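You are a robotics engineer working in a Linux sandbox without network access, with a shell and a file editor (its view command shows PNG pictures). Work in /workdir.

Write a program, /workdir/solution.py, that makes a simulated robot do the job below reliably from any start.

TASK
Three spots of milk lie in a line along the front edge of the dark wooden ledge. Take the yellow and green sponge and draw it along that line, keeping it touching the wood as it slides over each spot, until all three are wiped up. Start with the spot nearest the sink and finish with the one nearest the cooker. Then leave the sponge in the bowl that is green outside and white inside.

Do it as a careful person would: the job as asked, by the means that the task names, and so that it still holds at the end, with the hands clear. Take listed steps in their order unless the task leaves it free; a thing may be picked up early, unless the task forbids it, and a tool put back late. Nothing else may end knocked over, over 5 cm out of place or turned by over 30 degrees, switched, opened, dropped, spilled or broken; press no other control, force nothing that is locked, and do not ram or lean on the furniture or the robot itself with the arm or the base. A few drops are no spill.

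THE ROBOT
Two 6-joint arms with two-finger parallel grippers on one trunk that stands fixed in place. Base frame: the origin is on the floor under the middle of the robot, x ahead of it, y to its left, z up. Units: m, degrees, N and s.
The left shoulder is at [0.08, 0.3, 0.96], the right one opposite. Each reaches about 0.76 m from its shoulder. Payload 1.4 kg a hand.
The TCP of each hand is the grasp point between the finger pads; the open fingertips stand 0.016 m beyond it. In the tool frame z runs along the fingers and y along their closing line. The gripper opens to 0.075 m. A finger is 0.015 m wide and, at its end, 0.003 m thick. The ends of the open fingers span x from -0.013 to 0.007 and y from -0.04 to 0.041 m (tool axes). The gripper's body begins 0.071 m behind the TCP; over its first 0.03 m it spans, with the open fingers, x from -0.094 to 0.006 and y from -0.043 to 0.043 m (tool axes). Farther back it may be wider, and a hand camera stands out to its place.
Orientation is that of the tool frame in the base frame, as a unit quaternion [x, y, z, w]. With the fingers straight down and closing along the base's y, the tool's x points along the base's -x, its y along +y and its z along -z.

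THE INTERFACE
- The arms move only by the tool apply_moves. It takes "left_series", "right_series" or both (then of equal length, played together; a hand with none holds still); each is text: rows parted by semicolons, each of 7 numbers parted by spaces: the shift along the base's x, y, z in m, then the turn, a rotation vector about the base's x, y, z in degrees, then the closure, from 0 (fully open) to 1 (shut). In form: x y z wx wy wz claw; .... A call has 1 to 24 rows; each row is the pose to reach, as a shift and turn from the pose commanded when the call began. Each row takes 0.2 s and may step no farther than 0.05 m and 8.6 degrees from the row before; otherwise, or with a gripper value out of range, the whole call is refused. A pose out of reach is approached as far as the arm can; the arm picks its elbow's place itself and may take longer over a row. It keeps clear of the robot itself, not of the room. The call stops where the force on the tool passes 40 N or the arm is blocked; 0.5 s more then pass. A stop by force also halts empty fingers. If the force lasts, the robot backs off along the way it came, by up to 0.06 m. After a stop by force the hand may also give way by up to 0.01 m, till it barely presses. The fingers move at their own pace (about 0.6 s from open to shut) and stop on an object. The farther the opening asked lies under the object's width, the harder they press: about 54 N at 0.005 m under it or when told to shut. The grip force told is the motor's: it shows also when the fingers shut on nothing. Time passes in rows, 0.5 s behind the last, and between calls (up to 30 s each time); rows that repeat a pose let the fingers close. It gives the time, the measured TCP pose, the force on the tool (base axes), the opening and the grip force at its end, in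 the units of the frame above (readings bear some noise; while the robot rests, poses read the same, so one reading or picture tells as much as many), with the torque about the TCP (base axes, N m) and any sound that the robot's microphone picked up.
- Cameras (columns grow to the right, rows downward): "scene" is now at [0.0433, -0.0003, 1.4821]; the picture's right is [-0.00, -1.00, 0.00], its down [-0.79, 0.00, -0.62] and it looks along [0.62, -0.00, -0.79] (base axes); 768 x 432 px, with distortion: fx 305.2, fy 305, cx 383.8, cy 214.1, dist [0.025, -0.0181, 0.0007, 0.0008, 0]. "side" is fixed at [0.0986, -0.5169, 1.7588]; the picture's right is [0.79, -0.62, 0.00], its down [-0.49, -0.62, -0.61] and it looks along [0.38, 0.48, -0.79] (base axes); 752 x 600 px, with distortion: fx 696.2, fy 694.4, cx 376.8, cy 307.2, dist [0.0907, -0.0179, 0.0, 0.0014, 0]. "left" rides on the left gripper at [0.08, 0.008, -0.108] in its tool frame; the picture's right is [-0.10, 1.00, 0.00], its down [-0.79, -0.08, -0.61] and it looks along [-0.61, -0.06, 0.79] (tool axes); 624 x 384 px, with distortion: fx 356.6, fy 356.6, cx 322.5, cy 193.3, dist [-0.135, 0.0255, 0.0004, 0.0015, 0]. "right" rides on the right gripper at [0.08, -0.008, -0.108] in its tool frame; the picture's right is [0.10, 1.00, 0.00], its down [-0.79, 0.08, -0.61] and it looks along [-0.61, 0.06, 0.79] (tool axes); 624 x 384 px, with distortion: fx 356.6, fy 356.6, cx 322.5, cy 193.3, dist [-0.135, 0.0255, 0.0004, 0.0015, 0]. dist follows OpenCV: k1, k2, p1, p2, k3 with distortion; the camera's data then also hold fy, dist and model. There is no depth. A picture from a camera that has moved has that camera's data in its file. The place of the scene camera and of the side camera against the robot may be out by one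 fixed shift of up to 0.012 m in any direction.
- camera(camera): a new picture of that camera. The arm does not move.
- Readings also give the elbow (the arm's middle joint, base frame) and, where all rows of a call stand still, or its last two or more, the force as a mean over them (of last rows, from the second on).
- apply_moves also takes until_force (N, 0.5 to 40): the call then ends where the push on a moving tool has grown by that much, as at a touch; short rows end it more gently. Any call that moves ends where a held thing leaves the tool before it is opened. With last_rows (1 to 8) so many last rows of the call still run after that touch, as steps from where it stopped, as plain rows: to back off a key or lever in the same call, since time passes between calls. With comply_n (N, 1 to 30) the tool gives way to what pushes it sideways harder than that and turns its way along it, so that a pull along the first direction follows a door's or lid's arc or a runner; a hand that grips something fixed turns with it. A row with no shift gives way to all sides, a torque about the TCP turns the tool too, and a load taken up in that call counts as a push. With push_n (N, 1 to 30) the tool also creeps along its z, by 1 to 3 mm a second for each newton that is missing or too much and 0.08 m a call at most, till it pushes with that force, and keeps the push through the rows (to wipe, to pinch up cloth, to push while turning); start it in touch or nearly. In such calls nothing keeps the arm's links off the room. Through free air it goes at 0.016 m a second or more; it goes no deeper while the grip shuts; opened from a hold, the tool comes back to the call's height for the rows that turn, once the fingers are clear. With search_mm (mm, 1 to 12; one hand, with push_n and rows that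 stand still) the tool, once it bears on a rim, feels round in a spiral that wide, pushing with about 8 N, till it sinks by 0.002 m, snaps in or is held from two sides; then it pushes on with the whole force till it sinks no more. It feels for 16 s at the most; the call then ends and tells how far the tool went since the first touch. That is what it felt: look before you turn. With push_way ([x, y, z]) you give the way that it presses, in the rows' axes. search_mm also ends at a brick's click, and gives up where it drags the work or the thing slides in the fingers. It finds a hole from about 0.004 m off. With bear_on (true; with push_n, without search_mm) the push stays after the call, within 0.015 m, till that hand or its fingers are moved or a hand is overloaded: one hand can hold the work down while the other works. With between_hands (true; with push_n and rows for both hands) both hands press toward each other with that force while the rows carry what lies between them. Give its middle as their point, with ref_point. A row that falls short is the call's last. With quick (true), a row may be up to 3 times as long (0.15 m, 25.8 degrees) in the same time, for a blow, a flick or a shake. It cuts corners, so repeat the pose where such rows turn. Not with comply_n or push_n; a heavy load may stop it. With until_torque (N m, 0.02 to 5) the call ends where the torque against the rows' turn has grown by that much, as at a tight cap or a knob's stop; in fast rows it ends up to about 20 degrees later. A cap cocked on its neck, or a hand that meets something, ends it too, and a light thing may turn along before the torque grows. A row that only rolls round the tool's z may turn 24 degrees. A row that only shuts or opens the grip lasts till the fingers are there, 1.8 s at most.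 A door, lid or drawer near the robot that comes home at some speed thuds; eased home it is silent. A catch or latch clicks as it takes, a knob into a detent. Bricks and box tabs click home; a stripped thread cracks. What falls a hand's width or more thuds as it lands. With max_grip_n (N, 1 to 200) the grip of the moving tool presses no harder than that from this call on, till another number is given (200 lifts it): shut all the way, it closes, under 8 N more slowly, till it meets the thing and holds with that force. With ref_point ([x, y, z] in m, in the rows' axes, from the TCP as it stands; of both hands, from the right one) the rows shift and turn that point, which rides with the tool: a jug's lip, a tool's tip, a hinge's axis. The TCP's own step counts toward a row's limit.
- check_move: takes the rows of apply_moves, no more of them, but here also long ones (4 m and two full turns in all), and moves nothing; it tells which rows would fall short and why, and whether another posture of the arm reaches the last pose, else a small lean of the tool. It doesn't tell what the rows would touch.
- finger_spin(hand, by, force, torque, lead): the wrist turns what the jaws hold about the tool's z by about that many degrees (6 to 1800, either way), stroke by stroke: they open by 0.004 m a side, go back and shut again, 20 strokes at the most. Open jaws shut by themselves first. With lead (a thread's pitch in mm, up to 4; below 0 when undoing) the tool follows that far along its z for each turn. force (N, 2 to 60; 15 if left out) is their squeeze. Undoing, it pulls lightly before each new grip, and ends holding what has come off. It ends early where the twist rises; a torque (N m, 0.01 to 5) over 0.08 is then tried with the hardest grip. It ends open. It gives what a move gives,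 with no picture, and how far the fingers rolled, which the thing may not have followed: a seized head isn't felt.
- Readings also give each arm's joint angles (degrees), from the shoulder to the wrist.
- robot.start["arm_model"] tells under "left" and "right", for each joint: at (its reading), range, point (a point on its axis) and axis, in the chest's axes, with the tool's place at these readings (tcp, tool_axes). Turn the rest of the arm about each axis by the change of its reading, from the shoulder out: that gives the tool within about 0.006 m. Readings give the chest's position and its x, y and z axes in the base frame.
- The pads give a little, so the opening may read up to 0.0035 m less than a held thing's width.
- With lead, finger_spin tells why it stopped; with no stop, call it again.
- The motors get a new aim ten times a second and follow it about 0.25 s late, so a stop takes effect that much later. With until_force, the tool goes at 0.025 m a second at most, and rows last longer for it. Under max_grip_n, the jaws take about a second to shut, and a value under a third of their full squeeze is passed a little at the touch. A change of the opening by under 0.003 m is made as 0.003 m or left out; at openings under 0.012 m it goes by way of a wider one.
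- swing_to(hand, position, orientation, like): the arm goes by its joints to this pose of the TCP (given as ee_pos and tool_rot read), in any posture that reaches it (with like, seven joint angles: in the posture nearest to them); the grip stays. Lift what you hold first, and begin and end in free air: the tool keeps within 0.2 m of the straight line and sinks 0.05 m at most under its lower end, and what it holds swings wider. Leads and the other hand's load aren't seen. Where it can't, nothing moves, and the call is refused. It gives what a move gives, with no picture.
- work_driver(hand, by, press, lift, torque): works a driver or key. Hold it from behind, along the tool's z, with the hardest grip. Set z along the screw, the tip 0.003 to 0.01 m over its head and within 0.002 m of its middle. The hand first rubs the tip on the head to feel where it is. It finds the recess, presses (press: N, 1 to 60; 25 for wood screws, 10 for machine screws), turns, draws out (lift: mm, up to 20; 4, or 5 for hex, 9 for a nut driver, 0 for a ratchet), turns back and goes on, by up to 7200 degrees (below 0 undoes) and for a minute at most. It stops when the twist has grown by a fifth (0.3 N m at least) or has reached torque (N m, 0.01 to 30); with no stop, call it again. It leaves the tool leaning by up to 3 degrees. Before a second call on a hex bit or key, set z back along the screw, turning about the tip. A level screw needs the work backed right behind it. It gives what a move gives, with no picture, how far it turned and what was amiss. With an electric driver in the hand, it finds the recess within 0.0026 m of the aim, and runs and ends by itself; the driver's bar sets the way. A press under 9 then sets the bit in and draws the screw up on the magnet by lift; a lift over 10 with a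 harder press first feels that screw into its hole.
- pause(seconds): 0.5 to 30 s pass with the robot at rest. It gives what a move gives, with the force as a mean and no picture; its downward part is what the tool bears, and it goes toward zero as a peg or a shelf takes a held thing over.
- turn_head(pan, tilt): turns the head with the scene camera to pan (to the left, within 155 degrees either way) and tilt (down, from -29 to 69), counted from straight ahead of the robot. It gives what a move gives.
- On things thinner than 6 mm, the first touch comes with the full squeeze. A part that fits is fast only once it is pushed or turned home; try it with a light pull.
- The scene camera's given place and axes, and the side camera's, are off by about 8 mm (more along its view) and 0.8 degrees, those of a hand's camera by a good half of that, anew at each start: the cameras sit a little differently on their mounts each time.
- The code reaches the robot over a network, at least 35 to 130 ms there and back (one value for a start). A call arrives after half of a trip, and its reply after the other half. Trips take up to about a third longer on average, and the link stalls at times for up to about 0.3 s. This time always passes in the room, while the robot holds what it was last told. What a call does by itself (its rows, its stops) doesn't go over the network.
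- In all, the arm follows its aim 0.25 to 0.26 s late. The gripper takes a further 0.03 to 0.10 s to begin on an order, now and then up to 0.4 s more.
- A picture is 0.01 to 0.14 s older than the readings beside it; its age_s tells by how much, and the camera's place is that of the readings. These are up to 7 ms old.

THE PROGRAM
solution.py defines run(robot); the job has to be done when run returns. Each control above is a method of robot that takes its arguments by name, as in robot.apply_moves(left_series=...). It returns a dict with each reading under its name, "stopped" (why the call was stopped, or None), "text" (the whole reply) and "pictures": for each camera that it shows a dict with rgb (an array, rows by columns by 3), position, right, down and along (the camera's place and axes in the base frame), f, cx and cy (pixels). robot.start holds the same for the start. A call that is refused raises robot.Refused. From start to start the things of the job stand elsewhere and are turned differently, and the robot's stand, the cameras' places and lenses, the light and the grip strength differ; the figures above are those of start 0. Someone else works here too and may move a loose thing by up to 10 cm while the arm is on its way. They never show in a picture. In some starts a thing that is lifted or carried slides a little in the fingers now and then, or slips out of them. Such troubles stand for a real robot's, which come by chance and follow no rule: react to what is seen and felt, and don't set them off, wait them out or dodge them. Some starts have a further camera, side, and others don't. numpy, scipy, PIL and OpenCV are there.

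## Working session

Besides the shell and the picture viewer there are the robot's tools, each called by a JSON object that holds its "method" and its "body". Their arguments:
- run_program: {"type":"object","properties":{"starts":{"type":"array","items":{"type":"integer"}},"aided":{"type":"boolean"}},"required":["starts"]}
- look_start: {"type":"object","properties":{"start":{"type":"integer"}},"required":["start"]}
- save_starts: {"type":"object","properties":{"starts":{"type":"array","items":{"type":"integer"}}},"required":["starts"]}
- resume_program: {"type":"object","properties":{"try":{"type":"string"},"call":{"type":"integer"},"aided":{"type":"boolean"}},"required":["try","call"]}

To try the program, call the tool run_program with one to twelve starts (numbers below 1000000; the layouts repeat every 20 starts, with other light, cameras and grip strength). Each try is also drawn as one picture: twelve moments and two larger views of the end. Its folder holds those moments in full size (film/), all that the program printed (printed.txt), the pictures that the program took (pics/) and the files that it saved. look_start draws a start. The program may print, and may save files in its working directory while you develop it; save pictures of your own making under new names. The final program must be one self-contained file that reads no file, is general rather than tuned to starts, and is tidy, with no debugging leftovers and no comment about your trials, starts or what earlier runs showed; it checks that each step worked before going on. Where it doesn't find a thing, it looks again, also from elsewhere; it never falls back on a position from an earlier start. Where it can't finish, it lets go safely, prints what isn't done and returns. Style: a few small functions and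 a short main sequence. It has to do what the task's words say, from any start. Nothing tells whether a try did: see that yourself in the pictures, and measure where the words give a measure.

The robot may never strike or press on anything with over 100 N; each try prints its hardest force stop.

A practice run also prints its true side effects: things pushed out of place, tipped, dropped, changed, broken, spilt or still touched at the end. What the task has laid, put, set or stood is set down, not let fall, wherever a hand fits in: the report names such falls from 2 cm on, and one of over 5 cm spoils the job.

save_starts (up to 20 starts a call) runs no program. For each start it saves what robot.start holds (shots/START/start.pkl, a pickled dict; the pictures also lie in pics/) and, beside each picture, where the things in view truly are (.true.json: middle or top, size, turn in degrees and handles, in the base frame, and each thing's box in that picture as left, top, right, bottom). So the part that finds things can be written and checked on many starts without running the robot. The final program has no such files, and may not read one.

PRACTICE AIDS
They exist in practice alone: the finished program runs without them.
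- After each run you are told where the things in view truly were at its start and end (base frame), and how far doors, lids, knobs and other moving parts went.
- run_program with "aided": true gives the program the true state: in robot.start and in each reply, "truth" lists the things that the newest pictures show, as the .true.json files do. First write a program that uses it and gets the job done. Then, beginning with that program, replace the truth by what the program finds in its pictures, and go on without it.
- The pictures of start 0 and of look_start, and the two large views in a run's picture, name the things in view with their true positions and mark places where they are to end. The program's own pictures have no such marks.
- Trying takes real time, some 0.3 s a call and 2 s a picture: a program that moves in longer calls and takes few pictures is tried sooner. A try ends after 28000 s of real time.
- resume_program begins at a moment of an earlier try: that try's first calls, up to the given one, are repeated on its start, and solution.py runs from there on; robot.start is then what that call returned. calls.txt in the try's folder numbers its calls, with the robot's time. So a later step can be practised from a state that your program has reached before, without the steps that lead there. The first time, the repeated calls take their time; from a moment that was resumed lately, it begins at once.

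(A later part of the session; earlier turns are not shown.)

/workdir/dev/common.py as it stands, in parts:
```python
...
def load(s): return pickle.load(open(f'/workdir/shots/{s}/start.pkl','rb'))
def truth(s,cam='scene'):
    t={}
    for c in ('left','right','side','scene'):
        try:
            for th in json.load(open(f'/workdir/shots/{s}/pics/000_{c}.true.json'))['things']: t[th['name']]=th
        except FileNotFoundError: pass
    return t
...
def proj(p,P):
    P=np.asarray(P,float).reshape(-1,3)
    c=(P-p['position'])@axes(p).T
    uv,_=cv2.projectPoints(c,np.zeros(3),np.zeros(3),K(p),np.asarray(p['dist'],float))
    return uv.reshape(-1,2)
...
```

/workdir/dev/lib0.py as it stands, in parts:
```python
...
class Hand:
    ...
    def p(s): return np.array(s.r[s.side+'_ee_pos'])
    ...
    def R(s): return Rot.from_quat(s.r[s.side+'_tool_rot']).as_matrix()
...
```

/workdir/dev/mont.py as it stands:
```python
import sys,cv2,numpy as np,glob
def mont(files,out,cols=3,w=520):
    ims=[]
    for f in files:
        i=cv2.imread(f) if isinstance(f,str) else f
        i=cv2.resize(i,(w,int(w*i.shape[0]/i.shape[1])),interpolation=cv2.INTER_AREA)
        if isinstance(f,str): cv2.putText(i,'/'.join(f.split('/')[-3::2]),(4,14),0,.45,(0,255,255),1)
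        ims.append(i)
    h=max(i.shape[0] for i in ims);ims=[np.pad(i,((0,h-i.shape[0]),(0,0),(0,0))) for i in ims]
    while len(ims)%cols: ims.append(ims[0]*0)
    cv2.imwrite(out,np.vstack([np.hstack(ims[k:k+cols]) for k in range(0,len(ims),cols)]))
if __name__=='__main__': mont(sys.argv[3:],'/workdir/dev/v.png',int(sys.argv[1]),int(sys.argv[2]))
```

```bash
cd /workdir/dev; cat > p1_vision.py <<'E'
"""Wipe three spots of milk off the ledge with the sponge, then leave the sponge in the green bowl.

The left arm wipes and the right arm serves the bowl; the sponge changes hands by being laid on the
ledge. The head camera finds the things, and each hand's own camera guides its fingers round the sponge.
"""
import itertools
import math
from collections import namedtuple

import cv2
import numpy as np
from scipy.optimize import least_squares
from scipy.spatial.transform import Rotation

LEDGE_Z = 0.91
SPONGE_SIZE = np.array([0.096, 0.066, 0.032])
PAD_Z = 0.006            # where the green pad begins, above the sponge's middle
BOWL_RADIUS = 0.074
RIM_Z = LEDGE_Z + 0.068
JAW = 0.075
UP = np.array([0.0, 0.0, 1.0])

Pose = namedtuple("Pose", "p R")
Sponge = namedtuple("Sponge", "p yaw rest")      # rest: its turn about its long axis, 0 with the pad up


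class Setback(Exception):
    """A step did not work; the job goes on from a fresh look."""


# ---------------------------------------------------------------- geometry

def turn(axis, degrees):
    return Rotation.from_euler(axis, degrees, degrees=True).as_matrix()


def rotvec(R):
    return Rotation.from_matrix(R).as_rotvec(degrees=True)


def from_rotvec(w):
    return Rotation.from_rotvec(w, degrees=True).as_matrix()


def tool(yaw, lean, roll=0.0):
    """Fingers down, leaning forward by lean, then rolled about the heading and turned to yaw."""
    return turn("ZXY", [yaw, roll, -lean]) @ np.diag([-1.0, 1.0, -1.0])


def heading(yaw):
    return np.array([math.cos(math.radians(yaw)), math.sin(math.radians(yaw)), 0.0])


def flat_distance(a, b):
    return np.linalg.norm((np.asarray(a) - b)[..., :2], axis=-1)


def cube(reach, count):
    return np.stack(np.meshgrid(*[np.linspace(-reach, reach, count)] * 3), -1).reshape(-1, 3)


def sponge_pose(sponge):
    return Pose(sponge.p, turn("ZX", [sponge.yaw, sponge.rest]))


def sponge_size(rest):
    """Length, width and height of the sponge as it lies."""
    return np.abs(turn("x", rest)) @ SPONGE_SIZE


# ---------------------------------------------------------------- pictures

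class View:
    """A picture with its camera model; mount replaces the camera's given pose."""

    def __init__(self, picture, mount=None):
        self.rgb = picture["rgb"].astype(np.float32)
        axes = np.column_stack([picture[k] for k in ("right", "down", "along")])
        self.pose = mount or Pose(np.array(picture["position"], float), axes)
        self.focal = np.array([picture["f"], picture.get("fy", picture["f"])])
        self.centre = np.array([picture["cx"], picture["cy"]])
        self.dist = picture.get("dist", np.zeros(5))

    def project(self, points):
        local = (points - self.pose.p) @ self.pose.R
        x, y = np.moveaxis(local[..., :2] / np.maximum(local[..., 2:], 1e-3), -1, 0)
        k1, k2, p1, p2, k3 = self.dist
        r = np.minimum(x * x + y * y, 2.5)
        gain = 1 + r * (k1 + r * (k2 + r * k3))
        bent = [x * gain + 2 * p1 * x * y + p2 * (r + 2 * x * x), y * gain + p1 * (r + 2 * y * y) + 2 * p2 * x * y]
        return np.stack(bent, -1) * self.focal + self.centre

    def sample(self, image, points):
        """The image's values at a two-dimensional array of points in space."""
        uv = self.project(points).astype(np.float32)
        return cv2.remap(image, uv[..., 0], uv[..., 1], cv2.INTER_LINEAR)

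    def colours(self, grey=None):
        """Masks of green and yellow, balanced on the grey points or else on the bright parts."""
        log = np.log(cv2.GaussianBlur(self.rgb, (0, 0), 0.8) + 6)
        tint = np.dstack([log[..., 1] - log[..., 0], log[..., 1] - log[..., 2]])
        if grey is None:
            neutral = tint[(self.rgb.max(2) < 240) & (self.rgb.mean(2) > np.percentile(self.rgb.mean(2), 70))]
        else:
            neutral = self.sample(tint, grey[None])[0]
        over_red, over_blue = np.moveaxis(tint - np.median(neutral, axis=0), -1, 0)
        green = (over_red > 0.13) & (over_blue > 0.04)
        yellow = ~green & (over_blue > 0.40) & (over_red > -0.28)
        glaze = green & (over_red > 0.5) & (over_blue > 0.55)
        return green.astype(np.uint8), yellow.astype(np.uint8), glaze.astype(np.uint8)


def table_grid(z, step=0.002):
    """Points at height z over the space before the robot."""
    x, y = np.meshgrid(np.arange(0.28, 0.84, step), np.arange(-0.56, 0.62, step), indexing="ij")
    return np.dstack([x, y, np.full(x.shape, z)])


def blobs(mask):
    count, labels, stats, _ = cv2.connectedComponentsWithStats(mask.astype(np.uint8))
    return [labels == i for i in range(1, count) if stats[i, cv2.CC_STAT_AREA] > 20]


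def finger_edges():
    """Points on the edges of the open fingers, and the edges' directions, in the tool frame."""
    outer = [(6, 3.1, 14), (6, 4.8, 4), (6, 6.2, -4), (6, 8, -12), (6, 15.8, -30), (6, 23.3, -49), (6, 24.1, -57)]
    inner = [(-9.2, 0, 13), (-21.1, 0, 0), (-29.3, 0, -15), (-37.3, 0, -30), (-49.4, 0, -45)]
    root, tip = [(6, 3, -59.5), (6, 21, -59.5)], [(6, 0, 16), (6, 3, 16)]
    points, ways = [], []
    for (line, count), side in itertools.product(((outer, 5), (inner, 7), (root, 10), (tip, 4)), (1, -1)):
        line = (np.array(line) / 1000 + [0, JAW / 2, 0]) * [1, side, 1]
        for a, b in zip(line, line[1:]):
            points += [a + (b - a) * (k + 0.5) / count for k in range(count)]
            ways += [(b - a) / np.linalg.norm(b - a)] * count
    return np.array(points), np.array(ways)


def fit_mount(view):
    """The hand camera's true pose in the tool frame, from where it sees the open fingers."""
    points, ways = finger_edges()
    along = view.project(points + 0.001 * ways) - view.project(points)
    tx, ty = (along / np.linalg.norm(along, axis=1, keepdims=True)).T[..., None]
    shift = np.zeros(3)
    for blur, reach, count in ((2.0, 0.016, 21), (1.2, 0.0018, 7), (1.2, 0.0006, 7)):
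        r, g, b = cv2.split(cv2.GaussianBlur(np.log(view.rgb + 12), (0, 0), blur))
        image = np.dstack([(r + g + b) / 3, 2 * (r - b), 2 * (r - g)]) * blur / 8
        shifts = shift + cube(reach, count)
        gx, gy = (view.sample(cv2.Sobel(image, -1, *d), points - shifts[:, None]) for d in ((1, 0), (0, 1)))
        edge = np.maximum(np.linalg.norm(gx * ty - gy * tx, axis=2) - np.linalg.norm(gx * tx + gy * ty, axis=2), 0)
        shift = shifts[(edge / (edge + 0.05)).mean(1).argmax()]
    return Pose(view.pose.p + shift, view.pose.R)


def sponge_slab(low, high):
    """Surface points of the sponge between two heights, in its own frame."""
    corner, edge = 0.007, 0.003
    angle = np.radians(np.arange(7.5, 360, 15))
    way = np.column_stack([np.cos(angle), np.sin(angle)])
    rings = []
    for z in (low, low + edge / 3, low + edge, high - edge, high - edge / 3, high):
        inset = edge - math.sqrt(max(edge ** 2 - max(abs(z) - SPONGE_SIZE[2] / 2 + edge, 0) ** 2, 0))
        ring = np.sign(way) * (SPONGE_SIZE[:2] / 2 - corner) + way * (corner - inset)
        rings.append(np.column_stack([ring, np.full(len(ring), z)]))
    return np.vstack(rings)


class SpongeFit:
    """Lays the sponge's outline, and that of its layer nearer the camera, on the picture's colours."""

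    def __init__(self, view, grey=None):
        green, yellow, glaze = view.colours(grey)
        green &= 1 - cv2.morphologyEx(glaze, cv2.MORPH_OPEN, np.ones((9, 9), np.uint8))
        half = SPONGE_SIZE[2] / 2
        self.view, self.mask = view, cv2.morphologyEx(green | yellow, cv2.MORPH_CLOSE, np.ones((3, 3), np.uint8))
        self.whole = sponge_slab(-half, half), self.signed_distance(self.mask)
        self.pad = sponge_slab(PAD_Z, half), self.signed_distance(green)
        self.foam = sponge_slab(-half, PAD_Z), self.signed_distance(yellow)

    @staticmethod
    def signed_distance(mask):
        inside, outside = (cv2.distanceTransform(m, cv2.DIST_L2, 5) for m in (mask, 1 - mask))
        return cv2.GaussianBlur(np.where(mask > 0, 0.5 - inside, outside - 0.5), (0, 0), 0.7) - 100

    def outlines(self, pose):
        layer = self.pad if (self.view.pose.p - pose.p) @ pose.R[:, 2] > PAD_Z else self.foam
        for points, distance in (self.whole, layer):
            uv = self.view.project(points @ pose.R.T + pose.p)
            hull = cv2.convexHull(uv.astype(np.float32), returnPoints=False).ravel()
            hull = np.r_[hull, hull[0]]
            way = np.r_[0, np.cumsum(np.linalg.norm(np.diff(uv[hull], axis=0), axis=1))]
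            marks = np.linspace(0, way[-1], 70, endpoint=False)
            yield np.column_stack([np.interp(marks, way, c) for c in points[hull].T]), distance

    def misfit(self, outlines, R, places):
        """Pixels from each outline point to its colour's border, for each of the places."""
        return np.hstack([self.view.sample(d, o @ R.T + places[:, None]) + 100 for o, d in outlines])

    def search(self, guesses, shifts, blur):
        """The best of the guessed poses, each tried with all shifts."""
        found = []
        for pose in guesses:
            cost = np.minimum(np.abs(self.misfit(self.outlines(pose), pose.R, pose.p + shifts)), blur).mean(1)
            found.append((cost.min(), Pose(pose.p + shifts[cost.argmin()], pose.R)))
        return min(found, key=lambda f: f[0])[1]

    def refine(self, guess, shift_spread, turn_spread, pixels):
        """The fitted pose, and the share of its outline that lies on the borders."""
        spread, x = np.r_[shift_spread, turn_spread], np.zeros(6)

        def posed(x):
            return Pose(guess.p + x[:3] * spread[:3], from_rotvec(x[3:] * spread[3:]) @ guess.R)

        def residuals(x, outlines, scale):
            pose = posed(x)
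            e = self.misfit(outlines, pose.R, pose.p[None])[0] / scale
            return np.r_[e / np.sqrt(1 + e * e), 0.7 * x]

        def slopes(x, *args):
            return np.column_stack([(residuals(x + d, *args) - residuals(x - d, *args)) / 0.06 for d in 0.03 * np.eye(6)])

        for scale in (4 * pixels, 2 * pixels, pixels):
            outlines = list(self.outlines(posed(x)))
            x = least_squares(residuals, x, slopes, args=(outlines, scale), max_nfev=15).x
        pose = posed(x)
        return pose, np.mean(np.abs(self.misfit(outlines, pose.R, pose.p[None])) < 1.5 * pixels)


def find_sponge(view):
    """The sponge as it lies on the ledge, on whichever side, or None."""
    fit, grid = SpongeFit(view), table_grid(LEDGE_Z + 0.025)
    green, yellow = (view.sample(mask, grid) > 0 for mask in view.colours()[:2])
    shifts = np.unique(cube(0.016, 9) * [1, 1, 0], axis=0)
    best, best_share = None, 0.6
    for blob in blobs(view.sample(fit.mask, grid)):
        if not 600 < blob.sum() < 5000 or (blob & yellow).sum() < 40 or (blob & green).sum() < 40:
            continue
        for rest in (0, 180, 90):
            place = np.r_[grid[blob].mean(0)[:2], LEDGE_Z + sponge_size(rest)[2] / 2]
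            guesses = [sponge_pose(Sponge(place, yaw, rest)) for yaw in range(0, 360 if rest == 90 else 180, 10)]
            pose, share = fit.refine(fit.search(guesses, shifts, 4), [0.02, 0.02, 1e-4], [0.1, 0.1, 15], 1.0)
            if share > best_share:
                best, best_share = Sponge(pose.p, math.degrees(math.atan2(pose.R[1, 0], pose.R[0, 0])), rest), share
    return best


def find_bowl(view):
    """The middle of the bowl's rim, a circle with white within and green below it, or None."""
    grid = table_grid(RIM_Z)
    green = view.colours()[0]
    light = np.log(view.rgb.min(2) + 10)
    white = ((view.rgb.min(2) > 0.75 * view.rgb.max(2)) & (view.rgb.min(2) > 60)).astype(np.float32)
    near = cv2.dilate(view.sample(green, grid), np.ones((41, 41), np.uint8), iterations=2) > 0
    centres = grid[::2, ::2][near[::2, ::2]][:32000]
    ways = np.array([heading(a) for a in range(0, 360, 6)])
    for _ in range(2):
        if not len(centres):
            return None
        inner, outer = (centres[:, None] + ways * (BOWL_RADIUS + d) for d in (-0.004, 0.004))
        step = np.clip(view.sample(light, inner) - view.sample(light, outer), 0, 0.5) * 2 * view.sample(white, inner)
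        crescent = (step * view.sample(green.astype(np.float32), outer)).mean(1)
        score = step.mean(1) + 2 * crescent
        best = score.argmax()
        centre, centres = centres[best], centres[best] + np.unique(cube(0.004, 9) * [1, 1, 0], axis=0)
    return centre if crescent[best] > 0.06 and score[best] > 0.45 else None


def sponge_in_bowl(view, bowl):
    grid = table_grid(RIM_Z)
    green, yellow, _ = view.colours()
    return (view.sample(green | yellow, grid)[flat_distance(grid, bowl) < BOWL_RADIUS - 0.006] > 0).mean() > 0.2


def find_milk(view):
    """Pale patches with wood all round them, as arrays of their points, from the sink to the cooker."""
    grid = table_grid(LEDGE_Z)
    top = view.sample(view.rgb, grid)
    pale = top.min(2)
    wood = (top[..., 0] + 4) / (top[..., 2] + 4) > 1.06
    ground = cv2.medianBlur(pale.astype(np.uint8), 61).astype(np.float32)
    patches = []
    for blob in blobs((pale > 1.5 * ground + 12) & (pale > 0.7 * top.max(2))):
        inner, outer = (cv2.dilate(blob.astype(np.uint8), np.ones((k, k), np.uint8)) > 0 for k in (7, 21))
        ring = outer & ~inner
        if np.ptp(grid[blob], axis=0).max() < 0.09 and wood[ring].mean() > 0.7:
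            patches.append(grid[blob])
    return sorted(patches, key=lambda patch: -patch[:, 1].mean())
E
cat > t1.py <<'E'
import time
from common import load,truth
from p1_vision import *
for s in range(20):
    d=load(s);t=truth(s);v=View(d['pictures']['scene']);t0=time.time()
    sp=find_sponge(v);t1=time.time();b=find_bowl(v);t2=time.time();m=find_milk(v);t3=time.time()
    c=np.array(t['sponge']['corners'])[:,:2];e=sorted([c[1]-c[0],c[2]-c[1]],key=lambda v:-np.linalg.norm(v));yaw=np.degrees(np.arctan2(e[0][1],e[0][0]))
    print(s,None if sp is None else (np.round((sp.p-t['sponge']['centre'])[:2]*1e3).tolist(),round((sp.yaw-yaw+90)%180-90,1),sp.rest),None if b is None else (np.round((b-t['cereal bowl']['centre'])[:2]*1e3).tolist(),sponge_in_bowl(v,b)),[(np.round(p.mean(0)[:2],3).tolist(),len(p),int(np.ptp(p[:,0])*1e3),int(np.ptp(p[:,1])*1e3)) for p in m],'%.1f %.1f %.1f'%(t1-t0,t2-t1,t3-t2))
E
python t1.py
```

```text
0 ([-9.0, 0.0], np.float64(0.5), 0) ([-11.0, 2.0], np.False_) [([0.353, 0.578], 200, 32, 42), ([0.571, 0.575], 54, 12, 36), ([0.321, 0.428], 40, 2, 56), ([0.299, 0.253], 79, 36, 28), ([0.471, 0.237], 504, 50, 58), ([0.322, 0.204], 27, 2, 46), ([0.472, 0.119], 603, 60, 62), ([0.313, 0.01], 55, 10, 46), ([0.471, 0.001], 549, 46, 66), ([0.329, -0.036], 98, 34, 16), ([0.321, -0.058], 128, 34, 32), ([0.333, -0.065], 39, 14, 14), ([0.321, -0.116], 62, 8, 36), ([0.342, -0.119], 60, 32, 22), ([0.34, -0.159], 113, 50, 40), ([0.33, -0.425], 22, 0, 42)] 0.3 0.3 0.0
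1 ([10.0, -9.0], np.float64(-1.0), 0) ([10.0, -15.0], np.False_) [([0.318, 0.45], 27, 4, 34), ([0.3, 0.245], 73, 30, 26), ([0.487, 0.217], 630, 60, 64), ([0.487, 0.095], 560, 48, 66), ([0.317, -0.007], 117, 22, 44), ([0.333, -0.089], 541, 52, 68)] 0.3 0.4 0.0
2 ([-6.0, 10.0], np.float64(-0.1), 0) ([-4.0, 10.0], np.False_) [([0.309, 0.269], 225, 54, 34), ([0.475, 0.235], 497, 56, 44), ([0.474, 0.113], 553, 46, 66), ([0.314, -0.005], 160, 28, 46), ([0.332, -0.083], 660, 58, 66), ([0.326, -0.205], 408, 86, 76)] 0.3 0.3 0.0
3 ([-1.0, 2.0], np.float64(0.1), 0) ([-2.0, 1.0], np.False_) [([0.309, 0.343], 108, 24, 20), ([0.43, 0.342], 485, 48, 58), ([0.428, 0.225], 498, 56, 44), ([0.834, 0.136], 101, 10, 44), ([0.427, 0.104], 536, 46, 64), ([0.294, -0.009], 23, 6, 18), ([0.297, -0.082], 195, 34, 62), ([0.302, -0.218], 214, 38, 48), ([0.339, -0.282], 136, 44, 44), ([0.333, -0.508], 203, 32, 36), ([0.302, -0.543], 244, 66, 42)] 0.3 0.4 0.0
4 ([16.0, 9.0], np.float64(-0.3), 0) ([15.0, 4.0], np.False_) [([0.54, 0.258], 531, 50, 58), ([0.359, 0.196], 49, 6, 50), ([0.54, 0.135], 650, 62, 66), ([0.81, 0.071], 403, 64, 34), ([0.739, 0.031], 512, 38, 88), ([0.539, 0.013], 569, 48, 66), ([0.359, -0.073], 46, 8, 26), ([0.361, -0.135], 22, 2, 22), ([0.306, -0.233], 81, 32, 24)] 0.3 0.3 0.0
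5 ([-14.0, 7.0], np.float64(0.8), 0) ([-13.0, 3.0], np.False_) [([0.468, 0.308], 497, 48, 58), ([0.307, 0.279], 93, 20, 22), ([0.468, 0.185], 603, 60, 64), ([0.466, 0.061], 541, 44, 68), ([0.322, -0.021], 46, 8, 24), ([0.325, -0.079], 22, 2, 28)] 0.3 0.3 0.1
6 ([0.0, -2.0], np.float64(-1.5), 0) ([1.0, -1.0], np.False_) [([0.322, 0.422], 23, 2, 38), ([0.483, 0.17], 580, 58, 64), ([0.481, 0.05], 520, 46, 64), ([0.318, -0.034], 78, 16, 28), ([0.325, -0.111], 271, 38, 64), ([0.394, -0.374], 312, 72, 42), ([0.293, -0.537], 272, 38, 48), ([0.353, -0.557], 30, 20, 8)] 0.3 0.4 0.0
7 ([-18.0, 4.0], np.float64(-1.7), 0) ([-20.0, 3.0], np.False_) [([0.285, 0.614], 36, 10, 14), ([0.298, 0.27], 221, 38, 30), ([0.468, 0.23], 610, 58, 64), ([0.463, 0.108], 547, 44, 68), ([0.319, -0.004], 132, 18, 48), ([0.334, -0.069], 65, 14, 26), ([0.321, -0.085], 188, 34, 64), ([0.318, -0.211], 332, 68, 72)] 0.5 0.5 0.0
8 ([-7.0, 0.0], np.float64(-0.8), 0) ([-10.0, -1.0], np.False_) [([0.53, 0.296], 482, 46, 56), ([0.305, 0.264], 150, 42, 28), ([0.527, 0.175], 593, 58, 62), ([0.802, 0.11], 529, 76, 40), ([0.524, 0.054], 535, 44, 64), ([0.367, -0.008], 41, 20, 12), ([0.358, -0.026], 103, 30, 28), ([0.355, -0.089], 53, 6, 30), ([0.373, -0.131], 83, 38, 22), ([0.31, -0.261], 217, 54, 26)] 0.3 0.3 0.0
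9 ([-16.0, 4.0], np.float64(1.0), 0) ([-17.0, 2.0], np.False_) [([0.292, 0.265], 116, 26, 24), ([0.463, 0.228], 635, 60, 66), ([0.709, 0.192], 21, 10, 10), ([0.462, 0.107], 571, 48, 66), ([0.303, 0.001], 154, 20, 48), ([0.32, -0.075], 601, 56, 66), ([0.325, -0.216], 350, 74, 74)] 0.3 0.5 0.0
10 ([25.0, 14.0], np.float64(0.9), 0) ([27.0, 13.0], np.False_) [([0.365, 0.501], 24, 2, 24), ([0.366, 0.45], 47, 2, 74), ([0.558, 0.358], 519, 48, 60), ([0.289, 0.357], 80, 18, 26), ([0.342, 0.269], 248, 56, 60), ([0.557, 0.237], 630, 60, 66), ([0.367, 0.212], 38, 28, 20), ([0.813, 0.173], 316, 56, 32), ([0.378, 0.136], 54, 12, 24), ([0.556, 0.116], 558, 48, 66), ([0.432, 0.002], 31, 14, 8), ([0.36, 0.0], 161, 26, 48), ([0.374, -0.088], 446, 56, 68), ([0.35, -0.248], 336, 74, 58), ([0.292, -0.363], 159, 26, 28)] 0.5 0.3 0.1
11 ([14.0, 5.0], np.float64(0.8), 0) ([18.0, 1.0], np.False_) [([0.298, 0.256], 44, 22, 16), ([0.483, 0.252], 505, 46, 58), ([0.487, 0.13], 616, 60, 64), ([0.488, 0.008], 564, 48, 66), ([0.332, -0.001], 21, 12, 10), ([0.348, -0.042], 85, 28, 16), ([0.34, -0.063], 167, 32, 48), ([0.342, -0.142], 210, 42, 68), ([0.322, -0.266], 595, 84, 80), ([0.281, -0.396], 27, 4, 26)] 0.3 0.4 0.0
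12 ([15.0, -5.0], np.float64(0.4), 0) ([11.0, -8.0], np.False_) [([0.312, 0.248], 126, 40, 28), ([0.49, 0.17], 624, 60, 62), ([0.489, 0.048], 564, 46, 66), ([0.333, -0.041], 255, 30, 48), ([0.338, -0.122], 392, 46, 68), ([0.316, -0.25], 658, 76, 82)] 0.3 0.4 0.0
13 ([10.0, 13.0], np.float64(-1.6), 0) ([6.0, 15.0], np.False_) [([0.495, 0.307], 521, 48, 60), ([0.31, 0.267], 73, 26, 18), ([0.494, 0.187], 630, 60, 64), ([0.491, 0.066], 558, 46, 66), ([0.33, -0.024], 257, 32, 46), ([0.335, -0.107], 431, 52, 70), ([0.296, -0.272], 24, 2, 44)] 0.3 0.3 0.0
14 ([19.0, 4.0], np.float64(-0.4), 0) ([16.0, -1.0], np.False_) [([0.501, 0.308], 522, 48, 60), ([0.306, 0.262], 25, 12, 10), ([0.5, 0.185], 624, 60, 64), ([0.498, 0.06], 571, 46, 68), ([0.326, -0.036], 206, 36, 46), ([0.331, -0.116], 431, 52, 68), ([0.315, -0.241], 622, 78, 78)] 0.3 0.3 0.0
15 ([-6.0, 3.0], np.float64(-0.5), 0) ([-5.0, 1.0], np.False_) [([0.475, 0.279], 583, 60, 62), ([0.295, 0.265], 130, 28, 26), ([0.473, 0.158], 530, 46, 66), ([0.321, 0.033], 109, 14, 46), ([0.34, -0.04], 32, 16, 12), ([0.332, -0.053], 281, 44, 64), ([0.291, -0.135], 24, 10, 18), ([0.341, -0.175], 289, 46, 52)] 0.5 0.4 0.0
16 ([-2.0, -3.0], np.float64(-0.9), 0) ([-1.0, -5.0], np.False_) [([0.532, 0.237], 466, 48, 54), ([0.362, 0.214], 69, 8, 66), ([0.531, 0.117], 568, 58, 60), ([0.801, 0.052], 493, 80, 38), ([0.529, -0.002], 520, 46, 66), ([0.362, -0.055], 80, 24, 30), ([0.377, -0.13], 36, 22, 16), ([0.375, -0.149], 308, 64, 80)] 0.3 0.3 0.0
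17 ([10.0, -1.0], np.float64(-0.2), 0) ([10.0, -6.0], np.False_) [([0.489, 0.3], 542, 48, 58), ([0.306, 0.265], 111, 36, 30), ([0.489, 0.178], 652, 60, 64), ([0.489, 0.055], 599, 48, 68), ([0.334, -0.04], 149, 28, 42), ([0.346, -0.115], 560, 52, 70), ([0.397, -0.38], 345, 76, 44)] 0.3 0.3 0.0
18 ([13.0, 2.0], np.float64(-0.9), 0) ([15.0, 2.0], np.False_) [([0.367, 0.458], 58, 4, 68), ([0.546, 0.291], 502, 48, 62), ([0.331, 0.258], 177, 50, 26), ([0.365, 0.188], 23, 22, 12), ([0.546, 0.172], 603, 58, 64), ([0.369, 0.15], 35, 20, 16), ([0.367, 0.126], 69, 16, 34), ([0.809, 0.11], 411, 60, 40), ([0.545, 0.053], 534, 46, 66), ([0.366, -0.024], 130, 40, 46), ([0.385, -0.102], 51, 24, 18), ([0.376, -0.117], 323, 58, 76), ([0.435, -0.196], 22, 6, 22)] 0.3 0.3 0.0
19 ([-5.0, -9.0], np.float64(-0.5), 0) ([-5.0, -9.0], np.False_) [([0.475, 0.165], 583, 58, 62), ([0.474, 0.045], 530, 46, 66), ([0.317, 0.014], 23, 2, 28), ([0.329, -0.029], 21, 6, 12), ([0.324, -0.045], 128, 24, 48), ([0.327, -0.124], 204, 34, 64), ([0.306, -0.253], 496, 60, 68), ([0.293, -0.552], 27, 22, 20)] 0.3 0.3 0.0
```

```bash
cd /workdir/dev; python - <<'E'
s=open('p1_vision.py').read()
i=s.index('def find_milk')
s=s[:i]+'''def find_milk(view):
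    """White patches with dark wood all round them, as arrays of their points, the leftmost first."""
    grid = table_grid(LEDGE_Z)
    top = view.sample(view.rgb, grid)
    pale, warmth = top.min(2), (top[..., 0] + 4) / (top[..., 2] + 4)
    ground = cv2.medianBlur(pale.astype(np.uint8), 61).astype(np.float32)
    patches = []
    for blob in blobs((pale > 1.4 * ground + 12) & (pale > 0.7 * top.max(2)) & (warmth < 1.15)):
        inner, outer = (cv2.dilate(blob.astype(np.uint8), np.ones((k, k), np.uint8)) > 0 for k in (7, 21))
        ring = outer & ~inner
        on_wood = np.percentile(warmth[ring], 25) > np.median(warmth[blob]) + 0.06
        plain = np.percentile(pale[ring], 80) < min(0.7 * np.median(pale[blob]), 1.7 * np.percentile(pale[ring], 20))
        if on_wood and plain and np.ptp(grid[blob], axis=0).max() < 0.1:
            patches.append(grid[blob])
    return sorted(patches, key=lambda patch: -patch[:, 1].mean())


def find_spots(view):
    """The middles of the three spots in a line, from the sink on the left to the cooker, or None."""
    middles = [(p.min(0) + p.max(0)) / 2 for p in find_milk(view) if len(p) > 150]
    lines = [np.array(three) for three in itertools.combinations(middles, 3)]
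    lines = [line for line in lines if np.ptp(line[:, 0]) < 0.06 and np.ptp(line[:, 1]) < 0.4]
    return min(lines, key=lambda line: flat_distance(line[1], line.mean(0)), default=None)
'''
open('p1_vision.py','w').write(s)
E
cat > t2.py <<'E'
import pickle,time
from common import load,truth
import p1_vision as V
from p1_vision import *
from mont import mont
for s in range(20):
    v=View(load(s)['pictures']['scene']);print(s,[(np.round(p.mean(0)[:2],2).tolist(),len(p)) for p in find_milk(v)],find_spots(v) is not None)
GREY=np.array([[.006,s*y,z] for s in(1,-1) for y in (.044,.048) for z in np.linspace(-.05,-.03,8)])
d=load(2);ims=[];items=[]
for run,side,tags in (('002_start2','right',('high','mid','low','at')),('003_start2','left',('look','low'))):
    R=Rotation.from_quat(d[side+'_tool_rot']).as_matrix();g=View(d['pictures'][side]).pose
    given=Pose(R.T@(g.p-d[side+'_ee_pos']),R.T@g.R)
    print(side,'given',given.p,'start fit',fit_mount(View(d['pictures'][side],given)).p)
    for tag,c,r in pickle.load(open(f'../runs/{run}/log.pkl','rb')):
        if c==side and tag in tags:
            pic=r['pictures'][c];g=View(pic).pose;TR=g.R@given.R.T;Tp=g.p-TR@given.p
            if tag==tags[0]: m=fit_mount(View(pic,given))
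            print('   mount',np.round(fit_mount(View(pic,given)).p,4),'read tcp',Tp.round(4))
            v=View(pic,m);t0=time.time();f=SpongeFit(v,GREY)
            w=sponge_pose(Sponge(np.array([.441,-.038,.926]),6.4,0));guess=Pose(TR.T@(w.p-Tp),TR.T@w.R)
            pose,share=f.refine(f.search([guess],cube(.036,13),15),[.02]*3,[5]*3,1.5)
            Rt=w.R@pose.R.T
            print(tag,'share %.2f'%share,'true-read tcp',np.round((w.p-Rt@pose.p-Tp)*1e3,1),'rot err',rotvec(Rt@TR.T).round(1),'in tool',pose.p.round(4),'%.2fs'%(time.time()-t0))
            im=pic['rgb'][...,::-1].copy();im[f.mask>0]//=1
            for o,_ in f.outlines(pose):
                for u in v.project(o@pose.R.T+pose.p): cv2.circle(im,(int(round(u[0])),int(round(u[1]))),1,(0,0,255),-1)
            cs,_=cv2.findContours(f.mask,0,1);cv2.drawContours(im,cs,-1,(255,255,0),1)
            ims.append(im[:280,150:520]);items.append((v,guess))
mont(ims,'v.png',3,520)
E
python t2.py
```

```text
0 [([0.47, 0.24], 517), ([0.47, 0.12], 615), ([0.47, 0.0], 562)] True
1 [([0.49, 0.22], 659), ([0.49, 0.09], 573)] False
2 [([0.48, 0.35], 446), ([0.47, 0.24], 508), ([0.47, 0.11], 565)] True
3 [([0.43, 0.34], 503), ([0.43, 0.23], 510), ([0.43, 0.1], 551), ([0.33, -0.51], 202), ([0.3, -0.54], 246)] True
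4 [([0.54, 0.48], 23), ([0.54, 0.26], 542), ([0.54, 0.14], 664), ([0.54, 0.01], 591)] True
5 [([0.47, 0.31], 511), ([0.47, 0.19], 630), ([0.47, 0.06], 562)] True
6 [([0.48, 0.29], 503), ([0.48, 0.17], 605), ([0.48, 0.05], 535), ([0.35, -0.56], 35)] True
7 [([0.47, 0.34], 370), ([0.47, 0.23], 630), ([0.46, 0.11], 555)] True
8 [([0.53, 0.3], 507), ([0.53, 0.18], 623), ([0.52, 0.05], 556)] True
9 [([0.46, 0.23], 656), ([0.46, 0.11], 580)] False
10 [([0.56, 0.36], 556), ([0.56, 0.24], 661), ([0.56, 0.12], 568)] True
11 [([0.48, 0.25], 522), ([0.49, 0.13], 628), ([0.49, 0.01], 573)] True
12 [([0.49, 0.29], 539), ([0.49, 0.17], 646), ([0.49, 0.05], 583)] True
13 [([0.5, 0.31], 545), ([0.49, 0.19], 649), ([0.49, 0.07], 572)] True
14 [([0.5, 0.31], 545), ([0.5, 0.18], 660), ([0.5, 0.06], 591)] True
15 [([0.47, 0.28], 599), ([0.47, 0.16], 535)] False
16 [([0.53, 0.24], 488), ([0.53, 0.12], 579), ([0.53, -0.0], 539)] True
17 [([0.49, 0.3], 563), ([0.49, 0.18], 675), ([0.49, 0.06], 612)] True
18 [([0.55, 0.29], 523), ([0.55, 0.17], 615), ([0.55, 0.05], 549)] True
19 [([0.47, 0.28], 489), ([0.47, 0.16], 596), ([0.47, 0.04], 540)] True
right given [ 0.07927206 -0.00825809 -0.10716942] start fit [ 0.08067206 -0.01065809 -0.10836942]
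   mount [ 0.0809 -0.0107 -0.1084] read tcp [ 0.4219 -0.0568  1.0544]
high share 0.66 true-read tcp [-7.6 -1.   1.2] rot err [-0.2 -0.8  2.9] in tool [0.02   0.0154 0.1314] 0.07s
   mount [ 0.0807 -0.0107 -0.1082] read tcp [ 0.413  -0.0582  0.9752]
mid share 0.86 true-read tcp [-6.2 -3.7  0.4] rot err [ 0.1 -0.1  2.9] in tool [-0.0185  0.0185  0.0593] 0.08s
   mount [ 0.0807 -0.0107 -0.1082] read tcp [ 0.4236 -0.0408  0.9705]
low share 0.88 true-read tcp [-5.2 -3.5  0. ] rot err [ 0.4 -0.4  2.9] in tool [-0.006   0.0021  0.0499] 0.08s
   mount [ 0.0803 -0.0105 -0.1064] read tcp [ 0.4413 -0.0349  0.9353]
at share 0.81 true-read tcp [-5.9 -1.8  0.8] rot err [ 0.4 -0.4  3.2] in tool [-0.0014 -0.0023  0.0113] 0.08s
left given [ 0.08078114  0.00744816 -0.10821729] start fit [ 0.07778114  0.00344816 -0.10541729]
   mount [ 0.0776  0.0034 -0.1048] read tcp [ 0.3861 -0.0432  0.9829]
look share 0.81 true-read tcp [-1.6 14.5 -9.4] rot err [3.4 1.6 0.2] in tool [-0.0224 -0.0177  0.0686] 0.08s
   mount [ 0.078   0.0034 -0.1054] read tcp [ 0.414  -0.0424  0.966 ]
low share 0.72 true-read tcp [-14.3  13.7 -11.3] rot err [ 1.   0.6 -2.6] in tool [-0.0187 -0.0116  0.0462] 0.10s
```

View /workdir/dev/v.png

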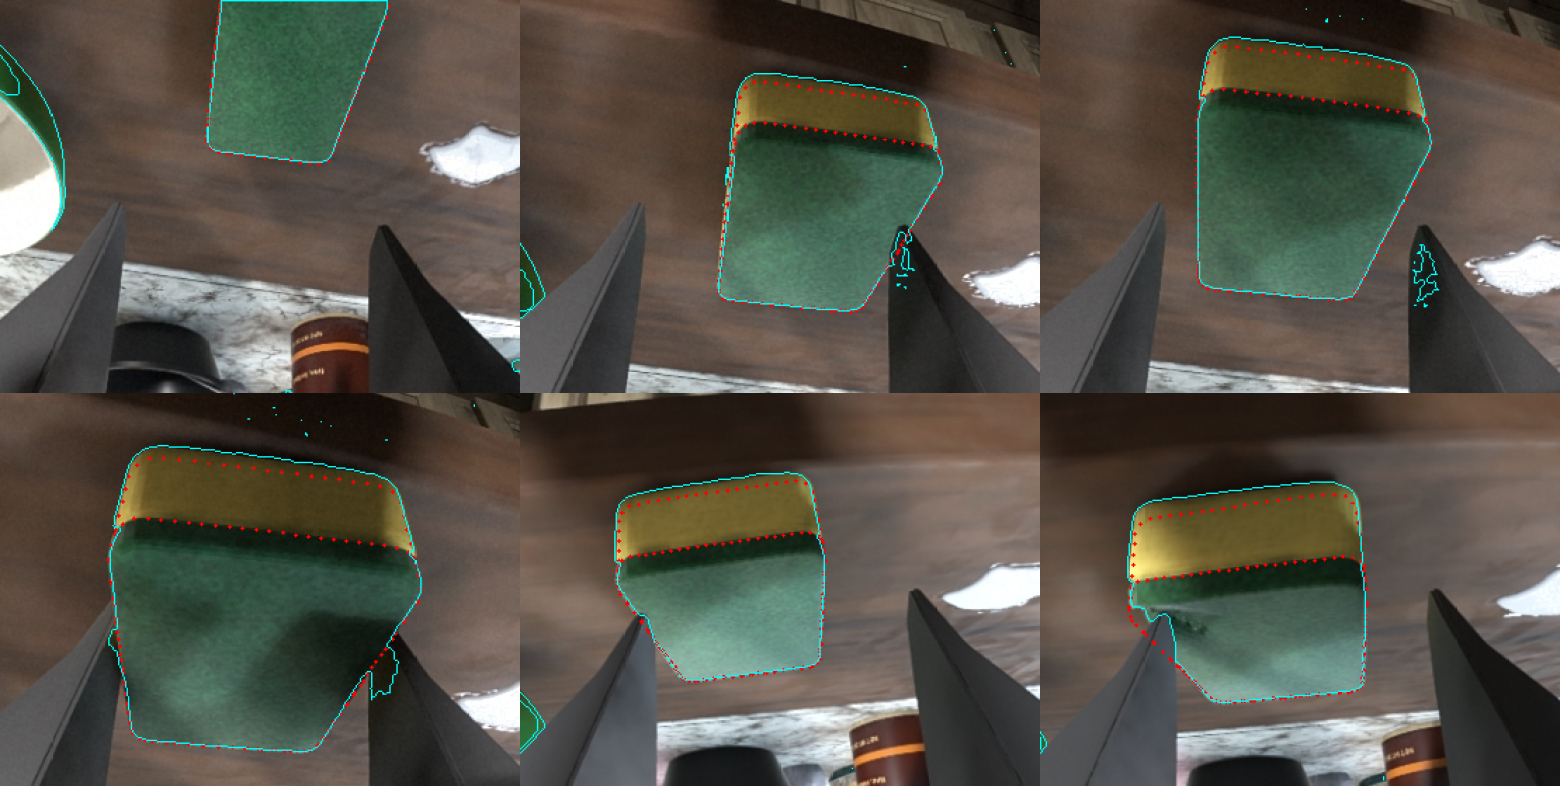

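```bash
cd /workdir/dev; sed -i 's/^    corner, edge = 0.007, 0.003/    corner, edge = CORNER/; s/^BOWL_RADIUS = 0.074/CORNER = [0.007, 0.003]\nBOWL_RADIUS = 0.074/' p1_vision.py; cat > t3.py <<'E'
import io,contextlib
with contextlib.redirect_stdout(io.StringIO()): exec(open('t2.py').read().replace('range(20)','range(0)'))
items=items[1:5]
def ev(x,show=False):
    V.SPONGE_SIZE[:]=x[:3];V.PAD_Z=x[3];V.CORNER[:]=x[4:6];c=0
    for v,g in items:
        f=SpongeFit(v,GREY);pose,share=f.refine(f.search([g],cube(.036,13),15),[.02]*3,[5]*3,1.5)
        e=f.misfit(f.outlines(pose),pose.R,pose.p[None]);c+=np.minimum(abs(e),4).mean()
        if show: print(share,pose.p.round(4),rotvec(g.R@pose.R.T).round(1))
    return c/4
x=np.array([.096,.066,.032,.0085,.007,.003]);best=ev(x)
for st in (.001,.001,.0005):
    for i in (0,2,3,4,5):
        for d in (st,-st):
            while True:
                y=x.copy();y[i]+=d
                if y[5]<.0004: break
                c=ev(y)
                if c<best-.002: best,x=c,y
                else: break
    print(best,x,flush=True)
ev(x,True)
E
python t3.py; python -c "
from common import *
from mont import mont
d=load(0);p=d['pictures']['side'];ims=[]
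for side in('left','right'):
    c=d['pictures'][side]['position'];u=proj(p,c)[0];x,y=int(u[0]),int(u[1])
    im=cv2.resize(p['rgb'][y-30:y+30,x-30:x+30,::-1],None,fx=8,fy=8,interpolation=cv2.INTER_CUBIC);cv2.circle(im,(240,240),3,(0,0,255),-1)
    print(side,np.linalg.norm(c-p['position'])/p['f']/8*1000,'mm/px');ims.append((255*(im/255.)**.6).astype(np.uint8))
mont(ims,'v.png',2,480)"
```

```text
0.5688963 [0.1    0.066  0.036  0.0085 0.008  0.003 ]
0.5299542 [0.098  0.066  0.036  0.0085 0.008  0.003 ]
0.50375354 [0.098  0.066  0.036  0.009  0.008  0.0035]
0.9785714285714285 [-0.0175  0.0184  0.0608] [-0.9 -0.5 -2.4]
1.0 [-0.0051  0.0021  0.0516] [-1.1 -0.8 -2.6]
0.9428571428571428 [-0.0005 -0.0024  0.013 ] [-1.4 -0.6 -3.1]
0.9571428571428572 [-0.021  -0.0178  0.0701] [-3.2  1.3  1.8]
left 0.20343284696937175 mm/px
right 0.14450026557170198 mm/px
```

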